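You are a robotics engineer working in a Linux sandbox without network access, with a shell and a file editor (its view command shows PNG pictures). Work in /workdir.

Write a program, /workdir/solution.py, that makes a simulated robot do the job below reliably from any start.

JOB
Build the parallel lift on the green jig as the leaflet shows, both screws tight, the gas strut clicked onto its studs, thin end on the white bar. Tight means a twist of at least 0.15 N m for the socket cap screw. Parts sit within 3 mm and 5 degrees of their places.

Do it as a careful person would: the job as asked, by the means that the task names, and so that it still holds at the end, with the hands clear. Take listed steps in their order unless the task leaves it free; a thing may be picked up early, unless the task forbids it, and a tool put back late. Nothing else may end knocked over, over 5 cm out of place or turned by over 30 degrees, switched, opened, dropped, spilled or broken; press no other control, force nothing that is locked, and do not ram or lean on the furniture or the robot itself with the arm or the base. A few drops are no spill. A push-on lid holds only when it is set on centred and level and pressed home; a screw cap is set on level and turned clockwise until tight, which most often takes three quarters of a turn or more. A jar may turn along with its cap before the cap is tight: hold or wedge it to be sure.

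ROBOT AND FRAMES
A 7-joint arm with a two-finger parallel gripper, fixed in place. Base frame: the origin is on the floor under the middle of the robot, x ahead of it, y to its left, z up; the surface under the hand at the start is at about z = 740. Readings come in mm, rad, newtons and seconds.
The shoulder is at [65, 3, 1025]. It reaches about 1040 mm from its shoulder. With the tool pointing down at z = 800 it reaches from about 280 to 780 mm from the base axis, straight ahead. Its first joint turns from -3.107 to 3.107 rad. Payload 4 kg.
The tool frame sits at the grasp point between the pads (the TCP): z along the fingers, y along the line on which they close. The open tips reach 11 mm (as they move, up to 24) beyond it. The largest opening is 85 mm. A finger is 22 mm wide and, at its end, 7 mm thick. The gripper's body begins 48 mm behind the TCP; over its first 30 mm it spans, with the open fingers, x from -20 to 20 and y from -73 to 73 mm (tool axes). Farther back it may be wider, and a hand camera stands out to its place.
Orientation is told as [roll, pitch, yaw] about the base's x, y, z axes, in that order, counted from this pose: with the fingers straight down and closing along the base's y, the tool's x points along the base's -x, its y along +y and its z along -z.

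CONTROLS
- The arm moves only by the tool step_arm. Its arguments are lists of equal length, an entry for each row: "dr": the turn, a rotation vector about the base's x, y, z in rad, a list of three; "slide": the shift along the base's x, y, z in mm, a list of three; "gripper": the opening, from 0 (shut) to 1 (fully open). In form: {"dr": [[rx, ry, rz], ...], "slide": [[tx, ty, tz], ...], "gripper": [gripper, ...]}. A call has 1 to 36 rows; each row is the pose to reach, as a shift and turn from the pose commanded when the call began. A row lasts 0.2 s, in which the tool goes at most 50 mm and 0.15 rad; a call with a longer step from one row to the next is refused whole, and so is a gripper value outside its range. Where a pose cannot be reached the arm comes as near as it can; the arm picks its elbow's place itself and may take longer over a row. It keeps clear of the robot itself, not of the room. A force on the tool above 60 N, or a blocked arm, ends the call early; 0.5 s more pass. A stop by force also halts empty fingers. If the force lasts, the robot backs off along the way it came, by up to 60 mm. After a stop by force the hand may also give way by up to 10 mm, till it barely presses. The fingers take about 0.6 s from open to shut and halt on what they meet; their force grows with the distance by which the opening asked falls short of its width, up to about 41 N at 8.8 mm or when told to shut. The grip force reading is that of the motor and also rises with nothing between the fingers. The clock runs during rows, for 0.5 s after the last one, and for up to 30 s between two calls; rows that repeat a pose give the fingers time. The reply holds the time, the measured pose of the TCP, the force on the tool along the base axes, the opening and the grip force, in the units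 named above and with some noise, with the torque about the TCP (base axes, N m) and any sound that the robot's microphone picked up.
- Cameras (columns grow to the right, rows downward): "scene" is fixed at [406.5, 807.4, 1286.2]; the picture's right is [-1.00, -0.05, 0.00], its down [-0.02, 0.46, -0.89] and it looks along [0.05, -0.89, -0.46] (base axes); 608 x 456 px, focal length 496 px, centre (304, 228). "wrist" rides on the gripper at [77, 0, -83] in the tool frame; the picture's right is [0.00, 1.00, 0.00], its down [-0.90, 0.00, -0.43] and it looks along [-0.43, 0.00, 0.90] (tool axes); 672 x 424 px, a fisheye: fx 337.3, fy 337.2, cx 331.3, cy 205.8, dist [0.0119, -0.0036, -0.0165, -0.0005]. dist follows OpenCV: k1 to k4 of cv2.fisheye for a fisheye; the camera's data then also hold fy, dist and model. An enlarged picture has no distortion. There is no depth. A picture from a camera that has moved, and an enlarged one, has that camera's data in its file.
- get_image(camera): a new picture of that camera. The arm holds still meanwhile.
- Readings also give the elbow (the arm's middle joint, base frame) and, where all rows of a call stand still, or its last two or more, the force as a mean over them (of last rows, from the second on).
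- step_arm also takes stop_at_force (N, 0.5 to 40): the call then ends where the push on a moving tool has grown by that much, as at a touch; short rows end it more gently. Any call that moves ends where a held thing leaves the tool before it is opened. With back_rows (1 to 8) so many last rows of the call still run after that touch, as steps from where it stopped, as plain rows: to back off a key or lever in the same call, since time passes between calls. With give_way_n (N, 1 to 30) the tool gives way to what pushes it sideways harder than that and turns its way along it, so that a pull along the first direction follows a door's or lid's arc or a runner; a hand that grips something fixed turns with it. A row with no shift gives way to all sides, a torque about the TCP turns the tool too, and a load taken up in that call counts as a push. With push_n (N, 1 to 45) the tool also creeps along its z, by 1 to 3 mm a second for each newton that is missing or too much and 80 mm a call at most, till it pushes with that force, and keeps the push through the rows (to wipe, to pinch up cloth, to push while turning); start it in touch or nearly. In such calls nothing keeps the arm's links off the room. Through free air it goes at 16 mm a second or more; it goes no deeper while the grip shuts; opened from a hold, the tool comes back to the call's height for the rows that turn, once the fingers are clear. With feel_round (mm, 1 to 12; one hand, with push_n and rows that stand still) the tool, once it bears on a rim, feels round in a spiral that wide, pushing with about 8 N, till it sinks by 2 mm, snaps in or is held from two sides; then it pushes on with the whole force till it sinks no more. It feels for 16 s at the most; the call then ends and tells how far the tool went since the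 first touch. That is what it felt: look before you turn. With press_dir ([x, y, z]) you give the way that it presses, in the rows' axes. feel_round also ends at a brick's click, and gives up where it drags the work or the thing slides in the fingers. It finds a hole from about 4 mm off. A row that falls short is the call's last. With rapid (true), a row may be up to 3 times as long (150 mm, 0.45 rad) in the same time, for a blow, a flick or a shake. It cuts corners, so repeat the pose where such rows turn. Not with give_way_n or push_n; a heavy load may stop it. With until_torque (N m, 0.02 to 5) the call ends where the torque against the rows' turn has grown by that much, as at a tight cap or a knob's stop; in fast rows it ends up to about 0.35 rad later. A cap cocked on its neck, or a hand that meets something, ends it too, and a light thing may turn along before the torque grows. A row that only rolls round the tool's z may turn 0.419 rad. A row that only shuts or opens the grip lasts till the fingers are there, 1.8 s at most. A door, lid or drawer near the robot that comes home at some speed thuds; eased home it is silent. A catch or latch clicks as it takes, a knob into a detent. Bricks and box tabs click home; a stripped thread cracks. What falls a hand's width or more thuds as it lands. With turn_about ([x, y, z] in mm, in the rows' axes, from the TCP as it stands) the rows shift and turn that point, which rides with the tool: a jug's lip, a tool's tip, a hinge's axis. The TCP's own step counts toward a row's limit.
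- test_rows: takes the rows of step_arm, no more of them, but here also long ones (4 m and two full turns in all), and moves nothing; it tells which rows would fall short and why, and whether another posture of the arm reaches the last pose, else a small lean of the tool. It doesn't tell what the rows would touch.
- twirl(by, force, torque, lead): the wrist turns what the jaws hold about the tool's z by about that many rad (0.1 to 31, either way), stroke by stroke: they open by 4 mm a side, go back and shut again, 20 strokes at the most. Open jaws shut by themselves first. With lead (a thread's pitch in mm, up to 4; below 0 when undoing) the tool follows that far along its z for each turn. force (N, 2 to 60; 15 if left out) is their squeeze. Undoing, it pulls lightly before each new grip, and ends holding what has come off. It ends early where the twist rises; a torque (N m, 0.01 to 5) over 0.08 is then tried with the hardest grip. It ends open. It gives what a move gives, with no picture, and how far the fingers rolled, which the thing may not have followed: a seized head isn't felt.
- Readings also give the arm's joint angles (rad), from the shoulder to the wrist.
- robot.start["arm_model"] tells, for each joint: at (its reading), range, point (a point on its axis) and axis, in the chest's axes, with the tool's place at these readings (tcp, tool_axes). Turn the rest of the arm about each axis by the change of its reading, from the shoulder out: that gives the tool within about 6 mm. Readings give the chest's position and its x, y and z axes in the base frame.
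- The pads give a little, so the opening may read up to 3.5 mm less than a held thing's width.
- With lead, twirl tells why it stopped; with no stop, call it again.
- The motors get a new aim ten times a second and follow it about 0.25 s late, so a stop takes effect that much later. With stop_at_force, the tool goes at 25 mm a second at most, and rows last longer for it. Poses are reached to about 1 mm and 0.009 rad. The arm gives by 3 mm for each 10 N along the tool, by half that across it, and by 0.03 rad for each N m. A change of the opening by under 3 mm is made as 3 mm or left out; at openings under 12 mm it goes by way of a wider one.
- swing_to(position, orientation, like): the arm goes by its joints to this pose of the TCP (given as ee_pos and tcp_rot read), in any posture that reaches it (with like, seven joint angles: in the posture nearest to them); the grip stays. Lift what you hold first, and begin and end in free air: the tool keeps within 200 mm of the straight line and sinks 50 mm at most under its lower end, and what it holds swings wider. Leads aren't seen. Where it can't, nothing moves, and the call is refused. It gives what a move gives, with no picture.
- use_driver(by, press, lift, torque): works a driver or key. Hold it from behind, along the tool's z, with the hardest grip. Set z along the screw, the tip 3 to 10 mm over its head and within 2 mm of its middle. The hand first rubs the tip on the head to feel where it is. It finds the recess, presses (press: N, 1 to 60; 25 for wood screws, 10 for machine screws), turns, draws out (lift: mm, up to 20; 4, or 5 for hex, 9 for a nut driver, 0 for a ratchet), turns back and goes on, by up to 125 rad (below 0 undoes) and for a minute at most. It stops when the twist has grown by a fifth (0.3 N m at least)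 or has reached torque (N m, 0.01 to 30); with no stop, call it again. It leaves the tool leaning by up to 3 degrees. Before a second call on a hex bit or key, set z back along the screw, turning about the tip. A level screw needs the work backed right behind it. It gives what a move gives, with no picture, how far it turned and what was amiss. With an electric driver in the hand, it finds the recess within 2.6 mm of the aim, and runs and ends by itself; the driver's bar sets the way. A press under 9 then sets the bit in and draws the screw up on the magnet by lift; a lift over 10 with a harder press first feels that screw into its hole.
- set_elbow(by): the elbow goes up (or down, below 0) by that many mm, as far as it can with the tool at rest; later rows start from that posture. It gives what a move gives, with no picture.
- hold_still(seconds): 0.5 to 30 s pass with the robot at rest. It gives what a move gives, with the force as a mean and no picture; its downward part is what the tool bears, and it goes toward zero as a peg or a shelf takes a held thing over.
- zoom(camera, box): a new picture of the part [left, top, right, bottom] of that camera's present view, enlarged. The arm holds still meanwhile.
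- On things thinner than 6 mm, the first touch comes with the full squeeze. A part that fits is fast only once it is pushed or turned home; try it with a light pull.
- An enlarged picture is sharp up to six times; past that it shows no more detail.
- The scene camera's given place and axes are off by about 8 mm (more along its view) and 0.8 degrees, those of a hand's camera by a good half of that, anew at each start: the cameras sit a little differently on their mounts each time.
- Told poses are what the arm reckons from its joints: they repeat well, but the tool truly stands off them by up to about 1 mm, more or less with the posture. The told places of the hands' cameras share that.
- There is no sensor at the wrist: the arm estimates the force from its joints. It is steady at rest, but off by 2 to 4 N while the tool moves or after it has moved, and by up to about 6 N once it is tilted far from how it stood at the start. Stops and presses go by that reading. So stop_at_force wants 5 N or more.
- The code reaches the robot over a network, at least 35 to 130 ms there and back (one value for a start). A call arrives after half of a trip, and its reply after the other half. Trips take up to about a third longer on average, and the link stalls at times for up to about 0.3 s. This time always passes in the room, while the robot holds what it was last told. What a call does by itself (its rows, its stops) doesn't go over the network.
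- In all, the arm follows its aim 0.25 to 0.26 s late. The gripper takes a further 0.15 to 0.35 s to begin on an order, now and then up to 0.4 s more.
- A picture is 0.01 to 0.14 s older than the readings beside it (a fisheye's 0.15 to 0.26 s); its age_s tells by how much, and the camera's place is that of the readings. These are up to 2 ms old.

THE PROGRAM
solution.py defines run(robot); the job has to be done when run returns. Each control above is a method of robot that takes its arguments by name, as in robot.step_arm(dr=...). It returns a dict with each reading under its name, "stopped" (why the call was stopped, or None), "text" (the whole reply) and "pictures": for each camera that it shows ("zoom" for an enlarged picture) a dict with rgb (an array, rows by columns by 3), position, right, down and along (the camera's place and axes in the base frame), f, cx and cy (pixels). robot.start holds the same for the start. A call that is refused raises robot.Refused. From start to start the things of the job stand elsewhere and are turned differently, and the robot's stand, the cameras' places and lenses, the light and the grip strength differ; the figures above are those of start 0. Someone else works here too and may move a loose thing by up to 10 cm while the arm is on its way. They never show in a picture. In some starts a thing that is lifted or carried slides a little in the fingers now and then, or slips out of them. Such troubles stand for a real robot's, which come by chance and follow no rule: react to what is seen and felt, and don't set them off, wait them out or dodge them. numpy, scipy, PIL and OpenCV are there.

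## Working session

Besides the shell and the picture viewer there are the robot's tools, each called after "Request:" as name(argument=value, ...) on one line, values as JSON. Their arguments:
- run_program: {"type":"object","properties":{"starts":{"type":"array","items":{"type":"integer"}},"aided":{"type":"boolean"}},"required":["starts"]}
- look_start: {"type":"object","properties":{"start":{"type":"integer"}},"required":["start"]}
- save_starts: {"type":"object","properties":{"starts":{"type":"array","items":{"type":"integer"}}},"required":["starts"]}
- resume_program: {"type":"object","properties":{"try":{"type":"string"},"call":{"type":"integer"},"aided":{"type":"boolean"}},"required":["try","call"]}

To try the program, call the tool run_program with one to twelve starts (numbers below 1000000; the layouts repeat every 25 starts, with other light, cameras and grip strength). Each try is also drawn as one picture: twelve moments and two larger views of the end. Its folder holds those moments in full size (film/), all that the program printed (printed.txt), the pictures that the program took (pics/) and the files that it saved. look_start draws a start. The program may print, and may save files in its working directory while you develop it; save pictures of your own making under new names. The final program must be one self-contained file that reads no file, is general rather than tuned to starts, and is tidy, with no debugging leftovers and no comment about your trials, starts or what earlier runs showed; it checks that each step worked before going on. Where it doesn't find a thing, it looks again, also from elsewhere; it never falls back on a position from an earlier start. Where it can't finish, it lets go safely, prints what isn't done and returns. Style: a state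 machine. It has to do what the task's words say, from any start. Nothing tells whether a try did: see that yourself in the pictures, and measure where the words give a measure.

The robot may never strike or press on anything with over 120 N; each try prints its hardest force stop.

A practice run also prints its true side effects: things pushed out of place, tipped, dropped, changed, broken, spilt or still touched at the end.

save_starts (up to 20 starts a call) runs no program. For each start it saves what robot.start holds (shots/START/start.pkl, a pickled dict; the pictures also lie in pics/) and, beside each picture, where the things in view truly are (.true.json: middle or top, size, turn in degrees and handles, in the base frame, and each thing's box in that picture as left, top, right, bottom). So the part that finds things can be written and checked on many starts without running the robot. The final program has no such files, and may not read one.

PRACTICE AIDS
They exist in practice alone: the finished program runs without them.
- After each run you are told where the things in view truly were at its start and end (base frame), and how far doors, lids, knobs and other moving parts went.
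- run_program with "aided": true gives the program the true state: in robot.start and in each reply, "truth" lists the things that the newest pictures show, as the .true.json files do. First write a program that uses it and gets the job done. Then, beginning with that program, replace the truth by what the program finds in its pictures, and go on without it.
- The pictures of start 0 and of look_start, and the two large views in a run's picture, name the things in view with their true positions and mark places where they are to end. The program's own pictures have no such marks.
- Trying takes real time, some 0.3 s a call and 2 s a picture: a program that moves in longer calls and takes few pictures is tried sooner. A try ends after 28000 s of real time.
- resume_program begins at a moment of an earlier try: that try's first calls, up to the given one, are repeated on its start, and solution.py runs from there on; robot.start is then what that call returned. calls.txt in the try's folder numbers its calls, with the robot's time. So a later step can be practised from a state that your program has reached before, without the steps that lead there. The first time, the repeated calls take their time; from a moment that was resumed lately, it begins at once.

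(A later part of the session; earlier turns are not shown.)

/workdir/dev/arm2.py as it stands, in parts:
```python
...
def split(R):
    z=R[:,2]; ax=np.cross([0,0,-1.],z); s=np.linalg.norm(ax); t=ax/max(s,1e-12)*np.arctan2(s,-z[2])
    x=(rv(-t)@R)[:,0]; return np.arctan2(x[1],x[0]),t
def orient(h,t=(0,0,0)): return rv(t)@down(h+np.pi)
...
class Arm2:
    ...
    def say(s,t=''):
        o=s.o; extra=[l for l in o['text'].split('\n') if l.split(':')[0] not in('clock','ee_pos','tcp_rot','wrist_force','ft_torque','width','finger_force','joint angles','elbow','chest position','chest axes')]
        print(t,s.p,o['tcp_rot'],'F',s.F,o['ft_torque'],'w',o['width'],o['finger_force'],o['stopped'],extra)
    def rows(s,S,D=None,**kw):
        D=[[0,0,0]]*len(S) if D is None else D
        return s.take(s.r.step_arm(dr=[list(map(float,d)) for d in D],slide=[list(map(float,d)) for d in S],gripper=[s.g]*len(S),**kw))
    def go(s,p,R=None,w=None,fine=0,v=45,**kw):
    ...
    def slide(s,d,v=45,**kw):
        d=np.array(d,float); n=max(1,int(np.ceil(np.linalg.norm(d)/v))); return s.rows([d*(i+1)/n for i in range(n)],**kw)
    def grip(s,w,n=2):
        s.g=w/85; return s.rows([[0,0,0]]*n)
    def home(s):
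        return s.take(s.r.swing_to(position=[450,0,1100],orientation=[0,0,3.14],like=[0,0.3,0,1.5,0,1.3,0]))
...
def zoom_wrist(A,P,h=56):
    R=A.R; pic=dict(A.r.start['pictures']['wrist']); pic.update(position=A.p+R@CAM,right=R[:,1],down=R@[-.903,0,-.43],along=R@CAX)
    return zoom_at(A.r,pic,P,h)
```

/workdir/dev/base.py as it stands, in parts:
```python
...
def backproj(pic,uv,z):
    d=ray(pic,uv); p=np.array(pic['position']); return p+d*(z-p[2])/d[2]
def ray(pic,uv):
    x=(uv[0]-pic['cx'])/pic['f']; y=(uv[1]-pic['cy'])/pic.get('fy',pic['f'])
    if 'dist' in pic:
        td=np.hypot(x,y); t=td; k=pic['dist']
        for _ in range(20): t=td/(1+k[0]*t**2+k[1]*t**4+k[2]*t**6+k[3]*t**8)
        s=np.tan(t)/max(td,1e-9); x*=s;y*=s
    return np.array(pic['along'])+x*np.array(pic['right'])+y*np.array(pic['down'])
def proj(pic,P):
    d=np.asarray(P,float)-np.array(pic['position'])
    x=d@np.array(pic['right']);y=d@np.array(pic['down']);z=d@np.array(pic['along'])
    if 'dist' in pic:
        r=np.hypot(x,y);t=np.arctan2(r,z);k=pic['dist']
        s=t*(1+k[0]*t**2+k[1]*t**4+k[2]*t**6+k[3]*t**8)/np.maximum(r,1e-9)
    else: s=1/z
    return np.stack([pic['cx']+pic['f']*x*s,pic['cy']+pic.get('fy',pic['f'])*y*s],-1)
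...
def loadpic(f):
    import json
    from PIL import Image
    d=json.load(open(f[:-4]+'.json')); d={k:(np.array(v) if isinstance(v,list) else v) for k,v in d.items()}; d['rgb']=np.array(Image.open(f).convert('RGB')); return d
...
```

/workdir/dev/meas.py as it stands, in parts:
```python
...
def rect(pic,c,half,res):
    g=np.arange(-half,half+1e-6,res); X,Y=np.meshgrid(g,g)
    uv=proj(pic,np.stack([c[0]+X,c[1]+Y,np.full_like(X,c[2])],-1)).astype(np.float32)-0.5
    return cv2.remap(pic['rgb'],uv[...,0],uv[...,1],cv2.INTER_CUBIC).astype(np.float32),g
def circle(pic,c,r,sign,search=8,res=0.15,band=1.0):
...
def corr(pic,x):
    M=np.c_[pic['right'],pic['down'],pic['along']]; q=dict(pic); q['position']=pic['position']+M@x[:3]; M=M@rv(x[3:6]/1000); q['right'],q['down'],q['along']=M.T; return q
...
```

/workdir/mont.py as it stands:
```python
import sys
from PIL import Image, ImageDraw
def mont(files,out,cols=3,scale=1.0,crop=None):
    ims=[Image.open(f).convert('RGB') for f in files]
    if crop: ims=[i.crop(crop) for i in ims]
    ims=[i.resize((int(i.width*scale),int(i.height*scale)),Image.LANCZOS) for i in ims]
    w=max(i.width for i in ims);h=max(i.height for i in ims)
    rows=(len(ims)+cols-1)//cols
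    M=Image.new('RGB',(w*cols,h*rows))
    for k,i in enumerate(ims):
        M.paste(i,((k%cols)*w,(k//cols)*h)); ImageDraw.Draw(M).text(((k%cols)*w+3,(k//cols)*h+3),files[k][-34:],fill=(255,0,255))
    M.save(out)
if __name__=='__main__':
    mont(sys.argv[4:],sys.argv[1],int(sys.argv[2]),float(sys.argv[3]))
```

View /tmp/a.png

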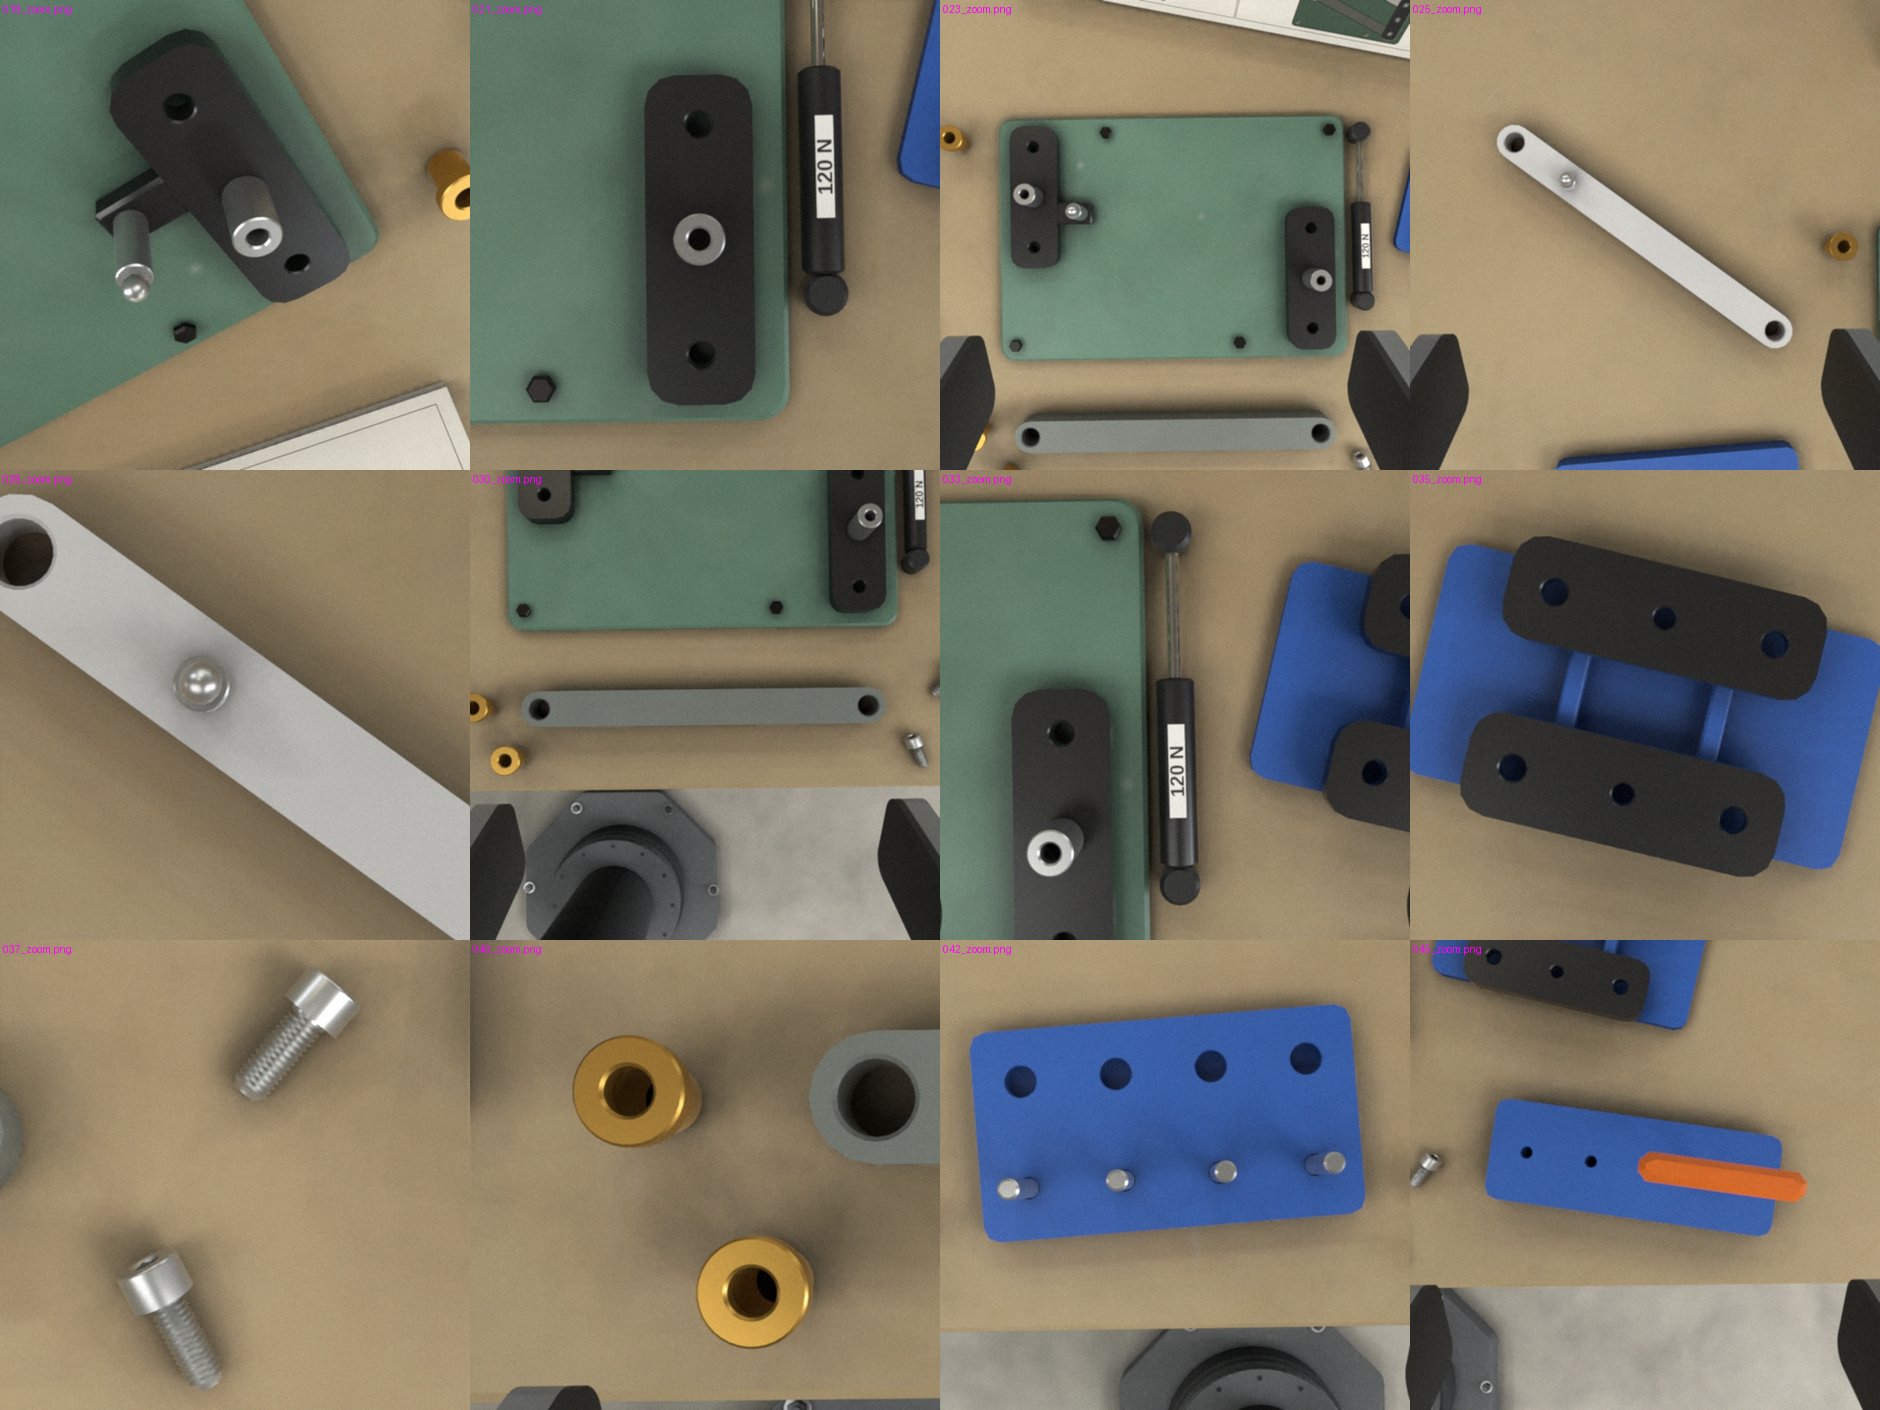

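View /tmp/b.png

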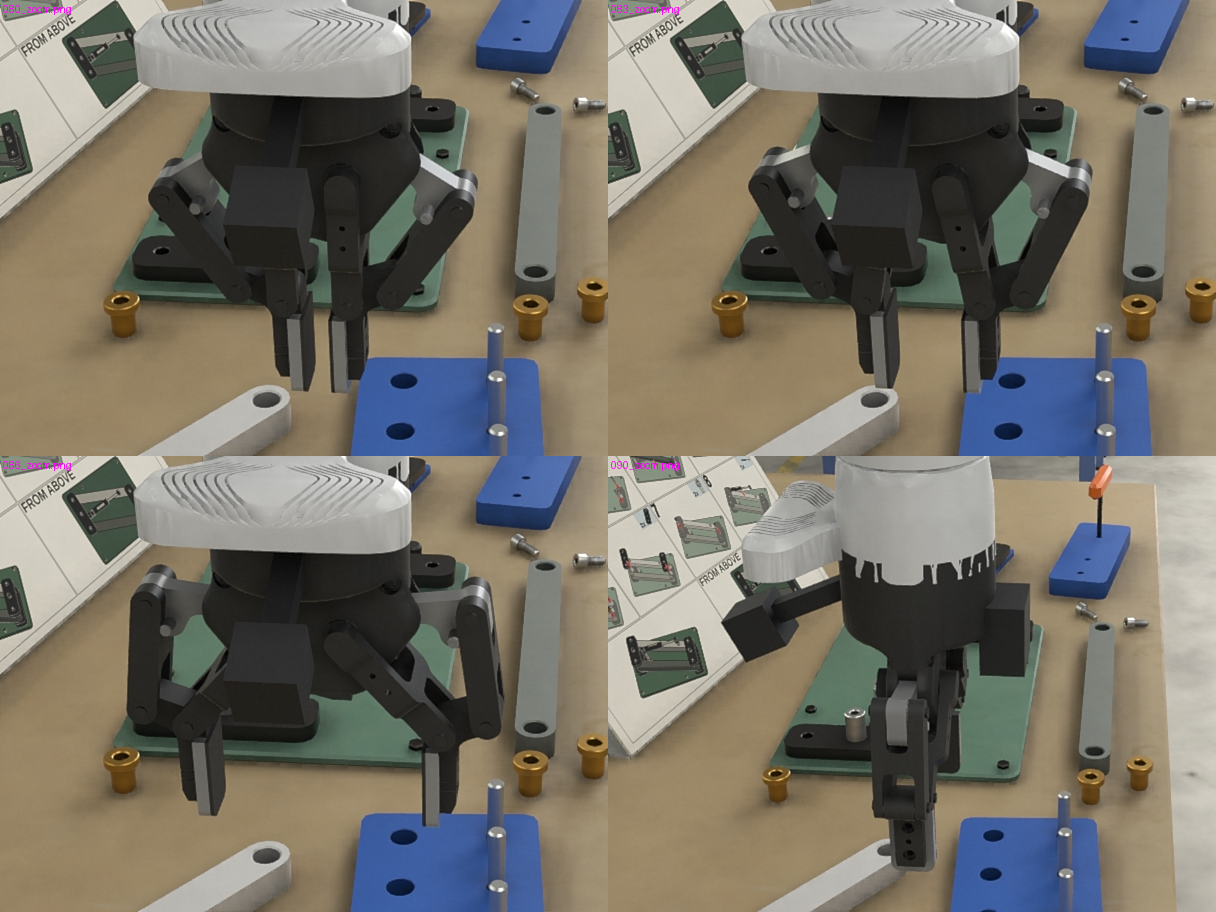

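```bash
cd /workdir; cat > dev/meas2.py <<'E'
from meas import *
F={'Rf':([602.4,-325,768],5.2,1),'Rn':([512.4,-325,768],5.2,1),'Rp':([557.3,-325,794],9,-1),'Ln':([588.6,-76.4,768],5.2,1),'Lf':([678.5,-76.4,768],5.2,1),'Lp':([633.5,-76.4,794],9,-1)}
N=list(F); P=np.array([F[n][0] for n in N],float); x=np.array([0.87,4.74,-0.74,2.87,1.72,13.83])
pics=[loadpic(f'runs/005_start0/pics/{i:03d}_zoom.png') for i in (5,6,10,11,15,16,19,20,24,28,31)]+[loadpic(f'runs/006_start0/pics/{i:03d}_zoom.png') for i in (4,6,9,11,14,18,21,23,33)]
for it in range(3):
    O=[]
    for k,p in enumerate(pics):
        q=corr(p,x)
        for j,n in enumerate(N):
            uv=proj(q,P[j])
            if min(uv)<40 or max(uv)>632: continue
            c,r,e=circle(q,P[j],F[n][1],F[n][2],search=[6,3,2][it]); O.append((k,j,proj(q,c),r,e))
    def res(v):
        out=[]
        for k,j,uv,r,e in O:
            q=corr(pics[k],v[:6]); X=v[6:].reshape(-1,3)[j]; out+=list((proj(q,X)-uv)*((X-q['position'])@q['along'])/q['f'])
        return np.r_[out,v[:6]*0.01]
    f=least_squares(res,np.r_[x,P.ravel()],loss='soft_l1',f_scale=.3); x=f.x[:6]; P=f.x[6:].reshape(-1,3)
print(x);print(P)
E=f.fun[:-6].reshape(-1,2)
for k in range(len(pics)): print(k,np.mean([e for o,e in zip(O,E) if o[0]==k],0),end='; ')
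def show(f,c,half,out,res=0.2):
    im,g=rect(corr(loadpic(f),x),c,half,res); im=np.clip(im*1.3,0,255).astype(np.uint8)[::-1].copy()
    for t in np.arange(-half,half+1,10):
        i=int(round((t+half)/res)); im[:6 if t%50 else 14,min(i,len(g)-1)]=(255,0,0); im[min(i,len(g)-1),:6 if t%50 else 14]=(255,0,0)
    return im
def tri(obs):
    A=np.zeros((3,3));b=np.zeros(3)
    for f,uv in obs:
        q=corr(loadpic(f),x); d=ray(q,uv); d/=np.linalg.norm(d); M=np.eye(3)-np.outer(d,d); A+=M;b+=M@q['position']
    return np.linalg.solve(A,b)
r5='runs/005_start0/pics/%03d_zoom.png';r6='runs/006_start0/pics/%03d_zoom.png'
print('\nball',tri([(r5%24,(558,1150-672)),(r6%18,(134/.7,287/.7)),(r6%23,((1073-940)/.7,210/.7))]))
q=corr(loadpic(r6%23),x)
for n,uv,z in [('b1',(1106,132),752),('b2',(1329,130),752),('b3',(1015,345),752),('b4',(1239,342),752),('c1',(1000,119),748),('c2',(1344,115),748),('c3',(1002,360),748),('c4',(1347,356),748)]: print(n,backproj(q,((uv[0]-940)/.7,uv[1]/.7),z))
def cir(f,uv,z,r,s,band=1.):
    q=corr(loadpic(f),x); print(f[-12:],circle(q,backproj(q,np.array(uv)/.7,z),r,s,search=3,band=band))
cir(r6%25,(104,141),760,8.2,1);cir(r6%25,(365,330),760,8.2,1);cir(r6%30,(69,238),760,8.2,1);cir(r6%30,(398,235),760,8.2,1)
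cir(r6%40,(160,151),765,11.5,-1);cir(r6%40,(283,352),765,11.5,-1);cir(r6%40,(283,352),765,5.5,1);cir(r6%40,(408,159),760,8.2,1);cir(r6%40,(408,159),760,9.3,1,.4)
for uv in ((144,122),(254,147),(364,175),(102,297),(212,323),(323,350)): cir(r6%35,uv,764,5,1)
cir(r6%33,(231,62),758,8,1);cir(r6%33,(240,416),758,8,1)
print('stud',tri([(r6%25,(158/.7,179/.7)),(r6%28,(202/.7,213/.7))]),backproj(corr(loadpic(r6%28),x),(202/.7,213/.7),774))
from PIL import Image
Image.fromarray(np.hstack([show(r6%33,[612,-373,749],90,0),show(r6%37,[408,-387,745],45,0,0.1),])).save('/tmp/a.png')
E
cd dev; sed -i "s#'runs/#'/workdir/runs/#g" meas2.py; python3 meas2.py
```

```text
[ 0.79 -1.11 10.55  1.33  1.86 13.15]
[[ 602.41 -324.97  758.33]
 [ 512.56 -324.83  758.83]
 [ 557.48 -324.85  784.64]
 [ 588.69  -76.55  758.5 ]
 [ 678.42  -76.59  758.34]
 [ 633.59  -76.39  784.34]]
0 [ 0.03 -0.21]; 1 [ 0.33 -0.25]; 2 [-0.19 -0.08]; 3 [0.2  0.07]; 4 [-0.15 -0.06]; 5 [ 0.23 -0.06]; 6 [0.01 0.11]; 7 [-0.17  0.13]; 8 [0.19 0.19]; 9 [0.  0.1]; 10 [ 0.03 -0.04]; 11 [-0.02  0.68]; 12 [-0.1  -0.31]; 13 [-0.09 -0.08]; 14 [ 0.21 -0.25]; 15 [-0.16  0.06]; 16 [-0.41  0.01]; 17 [ 0.38 -0.12]; 18 [-0.05  0.19]; 19 [-0.56  0.16]; 
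ball [ 619.01 -118.66  793.15]
b1 [ 692.9  -140.89  752.  ]
b2 [ 691.79 -344.28  752.  ]
b3 [500.03 -55.36 752.  ]
b4 [ 499.81 -259.31  752.  ]
c1 [707.22 -42.89 748.  ]
c2 [ 706.34 -359.67  748.  ]
c3 [485.52 -41.84 748.  ]
c4 [ 484.6  -358.92  748.  ]
025_zoom.png (array([773.1 , 259.19, 760.  ]), np.float64(7.651085210144226), np.float64(0.0748345606709946))
025_zoom.png (array([619.15,  51.34, 760.  ]), np.float64(7.617533509407725), np.float64(0.07433353769707587))
030_zoom.png (array([418.21, -71.61, 760.  ]), np.float64(7.772026558780571), np.float64(0.08701497045363596))
030_zoom.png (array([ 418.07, -330.13,  760.  ]), np.float64(7.614561358984195), np.float64(0.07427571688766998))
040_zoom.png (array([420.39, -21.9 , 765.  ]), np.float64(11.129672182210399), np.float64(0.08223209948940802))
040_zoom.png (array([379.27, -46.49, 765.  ]), np.float64(11.142368411207661), np.float64(0.10056950039778811))
040_zoom.png (array([379.23, -46.23, 765.  ]), np.float64(5.004235608568355), np.float64(0.020573798134310116))
040_zoom.png (array([418.85, -71.17, 760.  ]), np.float64(8.045055677944486), np.float64(0.01941310546045131))
040_zoom.png (array([419.36, -70.39, 760.  ]), np.float64(8.887322070651024), np.float64(0.15231463969376247))
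035_zoom.png (array([ 653.83, -475.21,  764.  ]), np.float64(5.344337672315808), np.float64(0.10315467431644092))
035_zoom.png (array([ 643.16, -518.44,  764.  ]), np.float64(4.272855532325924), np.float64(0.055880944904066754))
035_zoom.png (array([ 632.26, -561.88,  764.  ]), np.float64(5.22005080186641), np.float64(0.07001715020604443))
035_zoom.png (array([ 584.58, -457.73,  764.  ]), np.float64(5.22264404866477), np.float64(0.09888974853506288))
035_zoom.png (array([ 573.83, -501.22,  764.  ]), np.float64(4.156783043277924), np.float64(0.06957327386679739))
035_zoom.png (array([ 562.83, -544.65,  764.  ]), np.float64(5.208688359178599), np.float64(0.08034227451360765))
033_zoom.png (array([ 689.39, -373.5 ,  758.  ]), np.float64(7.419763238592729), np.float64(0.2065802309922846))
033_zoom.png (array([ 536.83, -374.81,  758.  ]), np.float64(8.682184888226544), np.float64(0.04341555965621799))
stud [742.45 215.97 764.12] [741.95 215.77 774.  ]
```

View /tmp/a.png

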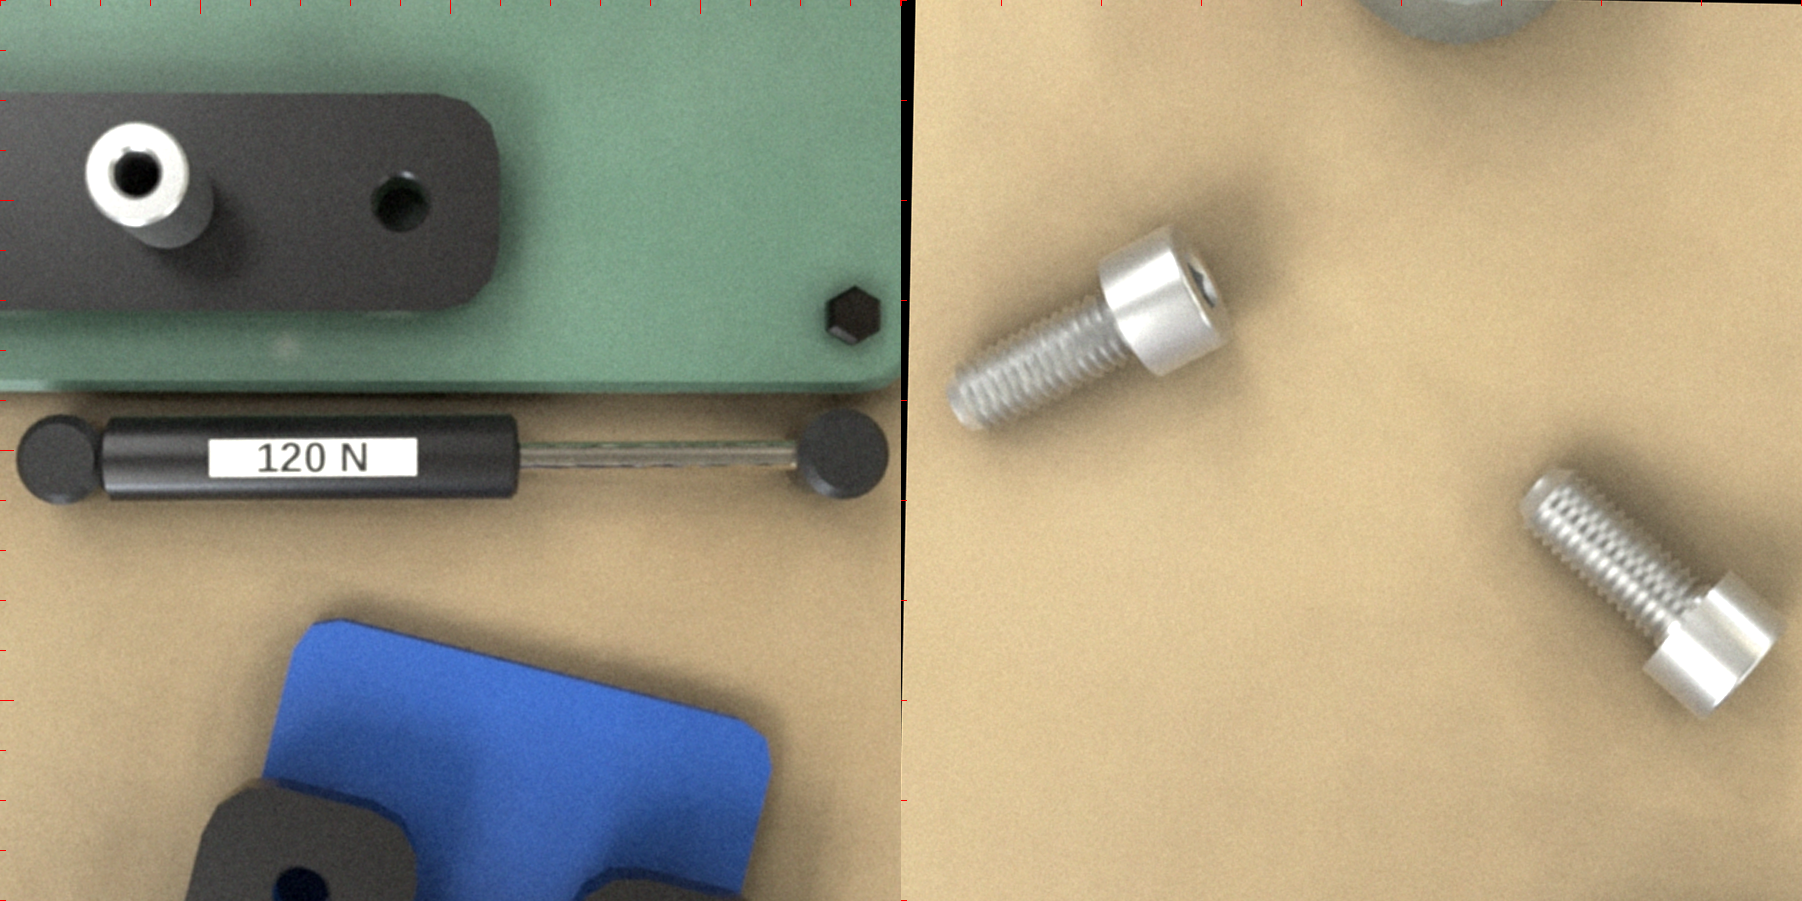

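```bash
cd /workdir
cat >> dev/arm2.py <<'E'
def short(A,t=''):
    o=A.o; ex=[l[:150] for l in o['text'].split('\n') if l.split(':')[0] not in('clock','ee_pos','tcp_rot','wrist_force','ft_torque','width','finger_force','joint angles','elbow','chest position','chest axes','mean force') and not l.startswith('joints allow') and 'changed by as much' not in l]
    print(t,A.p,'F',A.F,o['ft_torque'],'w',o['width'],o['finger_force'],'STOP' if o['stopped'] else '',ex or '')
Arm2.say=short
def find(A,name,near):
    o=A.r.get_image(camera='scene'); L=[t for t in o['truth'] if name in t['name']]
    return min(L,key=lambda t:np.linalg.norm(np.array(t['centre'][:2])-near))
H={'Rf':(602.4,-325),'Rn':(512.5,-324.9),'Ln':(588.6,-76.5),'Lf':(678.5,-76.5)}
E
cat dev/base.py dev/arm2.py > solution.py; cat >> solution.py <<'E'
def run(robot):
    A=Arm2(robot); A.home()
    D=[(439,53),(435,103),(432,153),(428,203)]
    for k,(d,h,off) in enumerate(zip(D,('Ln','Rn','Lf','Rf'),(0,1,2,0))):
        R=orient(0)
        A.go([*d,900],R,w=30); 
        if k==0: zoom_wrist(A,[*d,790],70)
        A.go([*d,794],R); A.say('down'); A.grip(0); A.say('grip'); A.slide([0,0,6],v=3); A.say('pull'); A.go([*d,900],R); A.say('up')
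        if k==0: zoom_wrist(A,A.p+[0,0,-25],80)
        t=np.array(H[h])+[off,0]
        A.go([*t,900],R); A.go([*t,822],R); A.say('hover')
        if k==0: zoom_wrist(A,[*t,765],70)
        A.slide([0,0,-30],v=3,stop_at_force=8); A.say('ins '+h)
        A.slide([0,0,-15],v=3,stop_at_force=15); A.say('ins2')
        A.slide([0,0,-15],v=3,stop_at_force=25); A.say('ins3')
        A.grip(25); A.slide([0,0,90]); A.say('off')
        print(find(A,'dowel',t))
    for name,near,a,b in(('plain',(418,-200),'Ln','Rn'),('studded',(696,156),'Lf','Rf')):
        t=find(A,name,near); c=t['centre'][:2]; A.go([*c,900],w=50); t=find(A,name,near); c=t['centre'][:2]; print(t)
        y=np.radians(t['yaw']); R=orient(y)
        A.go([*c,900],R,w=50); robot.get_image(camera='wrist'); A.go([*c,767],R); A.grip(0); A.say('grip'); A.go([*c,900],R); A.say('up'); robot.get_image(camera='wrist')
        d=np.array(H[b])-H[a]; R=orient(np.arctan2(d[1],d[0])); c=(np.array(H[a])+H[b])/2
        A.go([*c,900],R); A.go([*c,835],R); A.say('hover'); robot.get_image(camera='wrist')
        A.slide([0,0,-55],v=4,stop_at_force=8); A.say('ins')
        A.grip(45); A.slide([0,0,100]); print(find(A,name,c))
E
```

```text
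(no output)
```

Request:
run_program(starts=[0], aided=true)

```text
start 0: the program ran to its end; ended at 128 s after 88 calls; force stops 0; side effects: none; picture: runs/007_start0/film.png
truly, at the start (base frame, mm): ground pivot dowel middle [428.0, 203.0, 769.0], turned -86.0 degrees; flanged bush middle [686.0, -3.0, 753.0], turned -159.0 degrees; ground pivot dowel middle [432.0, 153.0, 769.0], turned -86.0 degrees; flanged bush middle [401.0, 275.0, 753.0], turned 113.0 degrees; ground pivot dowel middle [435.0, 103.0, 769.0], turned -86.0 degrees; flanged bush middle [378.0, -45.0, 753.0], turned -4.0 degrees; ground pivot dowel middle [439.0, 53.0, 769.0], turned -86.0 degrees; flanged bush middle [419.0, -20.0, 753.0], turned 174.0 degrees; plain lift bar middle [418.0, -200.0, 750.0], turned -90.0 degrees; studded lift bar middle [696.0, 156.0, 760.0], turned 54.0 degrees; lift side plate middle [572.0, -500.0, 760.0], turned -14.0 degrees; lift side plate middle [642.0, -518.0, 760.0], turned -14.0 degrees; socket cap screw middle [380.0, -375.0, 745.0], turned 148.0 degrees; socket cap screw middle [436.0, -399.0, 745.0], turned -163.0 degrees; short gas strut middle [612.0, -373.0, 749.0], turned 0.0 degrees; pin and bush board middle [461.0, 130.0, 747.0], turned -86.0 degrees
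truly, at the end (base frame, mm): ground pivot dowel middle [603.0, -324.0, 778.0], turned -84.0 degrees; flanged bush middle [686.0, -3.0, 753.0], turned -159.0 degrees; ground pivot dowel middle [680.0, -76.0, 780.0], turned -84.0 degrees; flanged bush middle [401.0, 275.0, 753.0], turned 113.0 degrees; ground pivot dowel middle [514.0, -324.0, 777.0], turned -82.0 degrees; flanged bush middle [378.0, -45.0, 753.0], turned -4.0 degrees; ground pivot dowel middle [590.0, -76.0, 779.0], turned -85.0 degrees; flanged bush middle [419.0, -20.0, 753.0], turned 174.0 degrees; plain lift bar middle [551.0, -201.0, 770.0], turned -107.0 degrees; studded lift bar middle [640.0, -200.0, 780.0], turned -107.0 degrees; lift side plate middle [572.0, -500.0, 760.0], turned -14.0 degrees; lift side plate middle [642.0, -518.0, 760.0], turned -14.0 degrees; socket cap screw middle [380.0, -375.0, 745.0], turned 148.0 degrees; socket cap screw middle [436.0, -399.0, 745.0], turned -163.0 degrees; short gas strut middle [612.0, -373.0, 749.0], turned 0.0 degrees; lift leaflet middle [886.0, -278.0, 873.0], turned -102.0 degrees
TOP 
ins2 [681.  -76.4 809.8] F [-1.2 -2.3  0.1] [0.36, -0.01, -0.09] w 10.1 40.6 STOP 
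ins3 [680.6 -76.  804.6] F [-6.6 -1.6 14.1] [0.33, -0.08, -0.05] w 10.1 40.8  
off [679.3 -75.9 884.3] F [-0.5 -1.8 -1.4] [0.23, 0.08, 0.01] w 25.2 0.1  
{'name': 'ground pivot dowel', 'centre': [680.0, -76.0, 780.0], 'size': [10.0, 10.0, 50.0], 'yaw': -84.0, 'tilt': 6, 'foot_top_z': [754.0, 805.0]}
down [427.5 202.6 793.8] F [-1.  -1.5  0.2] [0.26, 0.02, -0.07] w 30.5 0.0  
grip [427.9 203.  793.5] F [-0.9 -1.  -1. ] [0.13, 0.03, 0.01] w 10.1 40.7  
pull [427.9 203.  800.1] F [-1.6 -0.3 -1.9] [0.13, -0.14, -0.11] w 10.1 41.4  
up [428.1 202.7 899.8] F [-2.7 -1.3  1.1] [0.28, -0.24, -0.13] w 10.1 40.5  
hover [ 602.4 -324.5  822.6] F [-2.4 -1.6 -0.3] [0.25, -0.23, -0.05] w 10.1 40.6  
ins Rf [ 602.4 -324.8  808.1] F [-3.2 -1.2  0.8] [0.24, -0.21, -0.04] w 10.1 41.2 STOP 
ins2 [ 602.8 -324.6  802.1] F [ 1.3 -2.4 -6.8] [0.12, -0.14, -0.08] w 10.1 41.3 STOP 
ins3 [ 603.1 -324.7  802. ] F [-5.8  1.6 13.9] [0.31, 0.18, -0.09] w 10.1 39.9  
off [ 602.7 -324.2  883.2] F [-0.9 -0.3  0.4] [0.14, -0.06, -0.04] w 25.7 0.1  
{'name': 'ground pivot dowel', 'centre': [603.0, -324.0, 778.0], 'size': [10.0, 10.0, 50.0], 'yaw': -84.0, 'tilt': 3, 'foot_top_z': [753.0, 803.0]}
{'name': 'plain lift bar', 'centre': [418.0, -200.0, 750.0], 'size': [288.0, 28.0, 20.0], 'yaw': -90.0, 'tilt': 0, 'foot_top_z': [740.0, 760.0]}
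grip [ 417.7 -199.8  767.1] F [-2.2 -0.6 -0.3] [0.03, -0.32, -0.1] w 28.1 40.9  
up [ 418.  -199.9  899.9] F [-2.6 -1.9 -4.3] [0.43, -0.28, -0.07] w 28.1 40.6  
hover [ 550.7 -200.8  835.2] F [-2.6 -1.7 -4.2] [0.3, -0.23, -0.1] w 28.1 40.1  
ins [ 550.8 -200.7  786.9] F [-1.7 -0.5 -1. ] [0.17, -0.06, -0.05] w 28.1 41.0 STOP 
{'name': 'plain lift bar', 'centre': [551.0, -201.0, 770.0], 'size': [288.0, 28.0, 20.0], 'yaw': -107.0, 'tilt': 0, 'foot_top_z': [760.0, 780.0]}
{'name': 'studded lift bar', 'centre': [696.0, 156.0, 760.0], 'size': [288.0, 28.0, 39.0], 'yaw': 54.0, 'tilt': 0, 'foot_top_z': [740.0, 779.0]}
grip [696.5 156.3 767.4] F [-2.5  0.7  2.7] [-0.19, -0.21, -0.07] w 28.1 40.6  
up [695.6 155.6 899.9] F [-2.2 -1.5 -4.4] [0.24, -0.23, -0.04] w 28.1 41.1  
hover [ 640.3 -199.9  835.3] F [-2.  -1.4 -2.2] [0.22, -0.19, -0.07] w 28.1 41.0  
ins [ 640.6 -200.   787.4] F [-1.8  0.2 -1.9] [0.06, 0.03, -0.21] w 28.1 40.8 STOP 
{'name': 'studded lift bar', 'centre': [640.0, -200.0, 780.0], 'size': [288.0, 28.0, 39.0], 'yaw': -107.0, 'tilt': 0, 'foot_top_z': [760.0, 799.0]}
```

```bash
cd /workdir; head -32 runs/007_start0/printed.txt | cut -c1-150; cd runs/007_start0/pics; Z=($(ls *zoom.png)); W=($(ls *wrist.png)); python3 ../../../mont.py /tmp/a.png 3 0.8 ${Z[@]} ${W[@]:4:3}
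```

```text
down [439.5  53.3 793.7] F [-1.4 -2.1  1.5] [0.41, -0.1, -0.07] w 30.0 0.0  
grip [439.4  53.3 793.7] F [-1.4 -2.2  1.7] [0.4, -0.1, -0.06] w 10.1 41.2  
pull [439.8  53.4 799.8] F [-3.4 -1.5 -0.9] [0.23, -0.32, -0.05] w 10.1 41.0  
up [439.3  53.  900.6] F [-1.8 -0.7  0.4] [0.18, -0.18, -0.14] w 10.1 40.6  
hover [588.7 -75.7 821.3] F [-1.2 -1.   0. ] [0.05, -0.16, -0.04] w 10.1 41.0  
ins Ln [588.9 -75.6 807.8] F [-1.6 -2.3  1.4] [0.35, -0.21, -0.16] w 10.1 40.8 STOP 
ins2 [589.5 -75.8 803.8] F [-2.1 -2.4  0.6] [0.33, -0.24, 0.05] w 10.1 41.1 STOP 
ins3 [591.5 -75.7 802. ] F [-4.2 -1.1 20.2] [0.24, -0.21, -0.07] w 10.1 41.0  
off [588.4 -75.5 879.7] F [-2.2 -2.  -1. ] [0.36, -0.27, -0.07] w 25.2 0.1  
{'name': 'ground pivot dowel', 'centre': [590.0, -76.0, 779.0], 'size': [10.0, 10.0, 50.0], 'yaw': -85.0, 'tilt': 6, 'foot_top_z': [753.0, 804.0]}
down [434.4 102.5 793.4] F [-2.5 -0.8  0.4] [0.07, -0.21, -0.06] w 30.5 0.1  
grip [434.8 102.6 793.6] F [-1.6 -1.6  0.9] [0.23, -0.05, -0.13] w 10.1 41.0  
pull [435.1 102.5 799.8] F [ 0.4 -3.2 -2. ] [0.4, 0.17, -0.08] w 10.1 41.0  
up [435.1 103.1 900.1] F [-1.6 -3.4  0.3] [0.51, -0.13, -0.08] w 10.1 40.7  
hover [ 513.5 -323.8  821.7] F [-0.7 -1.5  0.2] [0.37, 0.02, -0.09] w 10.1 41.4  
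ins Rn [ 512.8 -324.8  808.7] F [-3.7 -1.6  4. ] [0.26, -0.17, -0.09] w 10.1 41.1 STOP 
ins2 [ 513.6 -324.6  801.8] F [-7.4  0.3 14.5] [0.55, -0.06, -0.05] w 10.1 41.2  
ins3 [ 515.9 -324.5  794.5] F [-7.2  4.4 28.3] [0.26, 0.09, -0.04] w 10.1 40.4  
off [ 513.8 -324.3  868.9] F [-2.4 -2.3  0.6] [0.35, -0.26, 0.01] w 25.7 0.0  
{'name': 'ground pivot dowel', 'centre': [514.0, -324.0, 777.0], 'size': [10.0, 10.0, 50.0], 'yaw': -82.0, 'tilt': 5, 'foot_top_z': [752.0, 803.0]}
down [431.8 152.7 793.1] F [-1.7 -2.6  0.4] [0.38, -0.24, -0.03] w 30.5 0.0  
grip [431.8 152.7 794. ] F [-2.1 -2.6  1.1] [0.48, -0.34, -0.16] w 10.1 41.1  
pull [431.9 152.6 799.3] F [-0.5 -1.3 -0.5] [0.19, 0.01, -0.09] w 10.1 40.6  
up [431.8 153.1 900.7] F [-1.4 -2.8  0.8] [0.44, -0.1, -0.17] w 10.1 41.3  
hover [680.  -76.5 821.4] F [-1.7 -0.6  0.1] [0.17, -0.09, -0.03] w 10.1 40.9  
ins Lf [680.6 -76.4 810.2] F [-0.9 -1.4  2.1] [0.21, -0.07, -0.11] w 10.1 40.7 STOP 
ins2 [681.  -76.4 809.8] F [-1.2 -2.3  0.1] [0.36, -0.01, -0.09] w 10.1 40.6 STOP 
ins3 [680.6 -76.  804.6] F [-6.6 -1.6 14.1] [0.33, -0.08, -0.05] w 10.1 40.8  
off [679.3 -75.9 884.3] F [-0.5 -1.8 -1.4] [0.23, 0.08, 0.01] w 25.2 0.1  
{'name': 'ground pivot dowel', 'centre': [680.0, -76.0, 780.0], 'size': [10.0, 10.0, 50.0], 'yaw': -84.0, 'tilt': 6, 'foot_top_z': [754.0, 805.0]}
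down [427.5 202.6 793.8] F [-1.  -1.5  0.2] [0.26, 0.02, -0.07] w 30.5 0.0  
grip [427.9 203.  793.5] F [-0.9 -1.  -1. ] [0.13, 0.03, 0.01] w 10.1 40.7  
```

View /tmp/a.png

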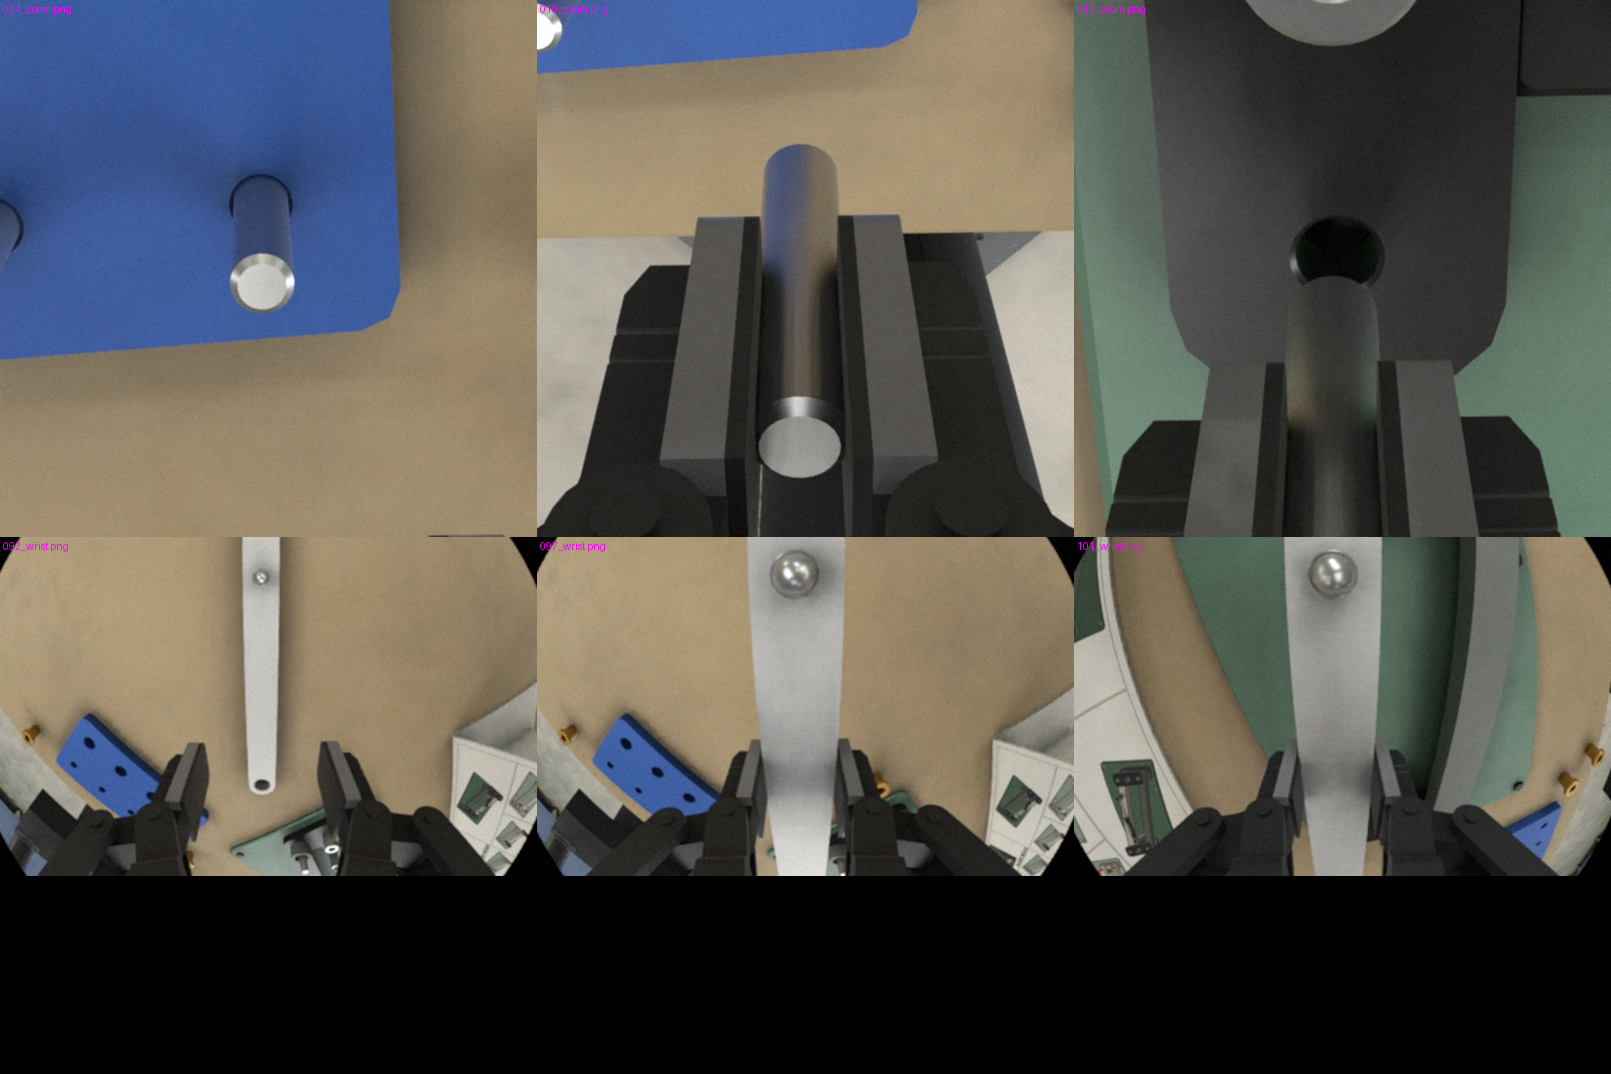

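```bash
cd /workdir; cat dev/base.py dev/arm2.py > solution.py; cat >> solution.py <<'E'
def run(robot):
    A=Arm2(robot); A.home()
    D=[(439,53),(435,103),(432,153),(428,203)]
    for k,(d,h,off,hd,kw) in enumerate(zip(D,('Ln','Rn','Lf','Rf'),(0,0,0,2),(0,1.1,0,0),(dict(feel_round=3),dict(feel_round=3),{},dict(feel_round=4)))):
        R=orient(hd)
        A.go([*d,900],R,w=30); 
        A.go([*d,794],R); A.grip(0); A.go([*d,900],R)
        t=np.array(H[h])+[0,off]
        A.go([*t,900],R); A.go([*t,813],R); A.say('hover')
        for n in (15,30,44):
            A.rows([[0,0,0]]*15,push_n=n,**(kw if n==15 else {})); A.say('%s push %d'%(h,n))
        A.grip(25); A.say('open');A.slide([0,0,90])
        t=find(A,'dowel',t); print(t['centre'],t['tilt'],t['foot_top_z'])
E
```

```text
(no output)
```

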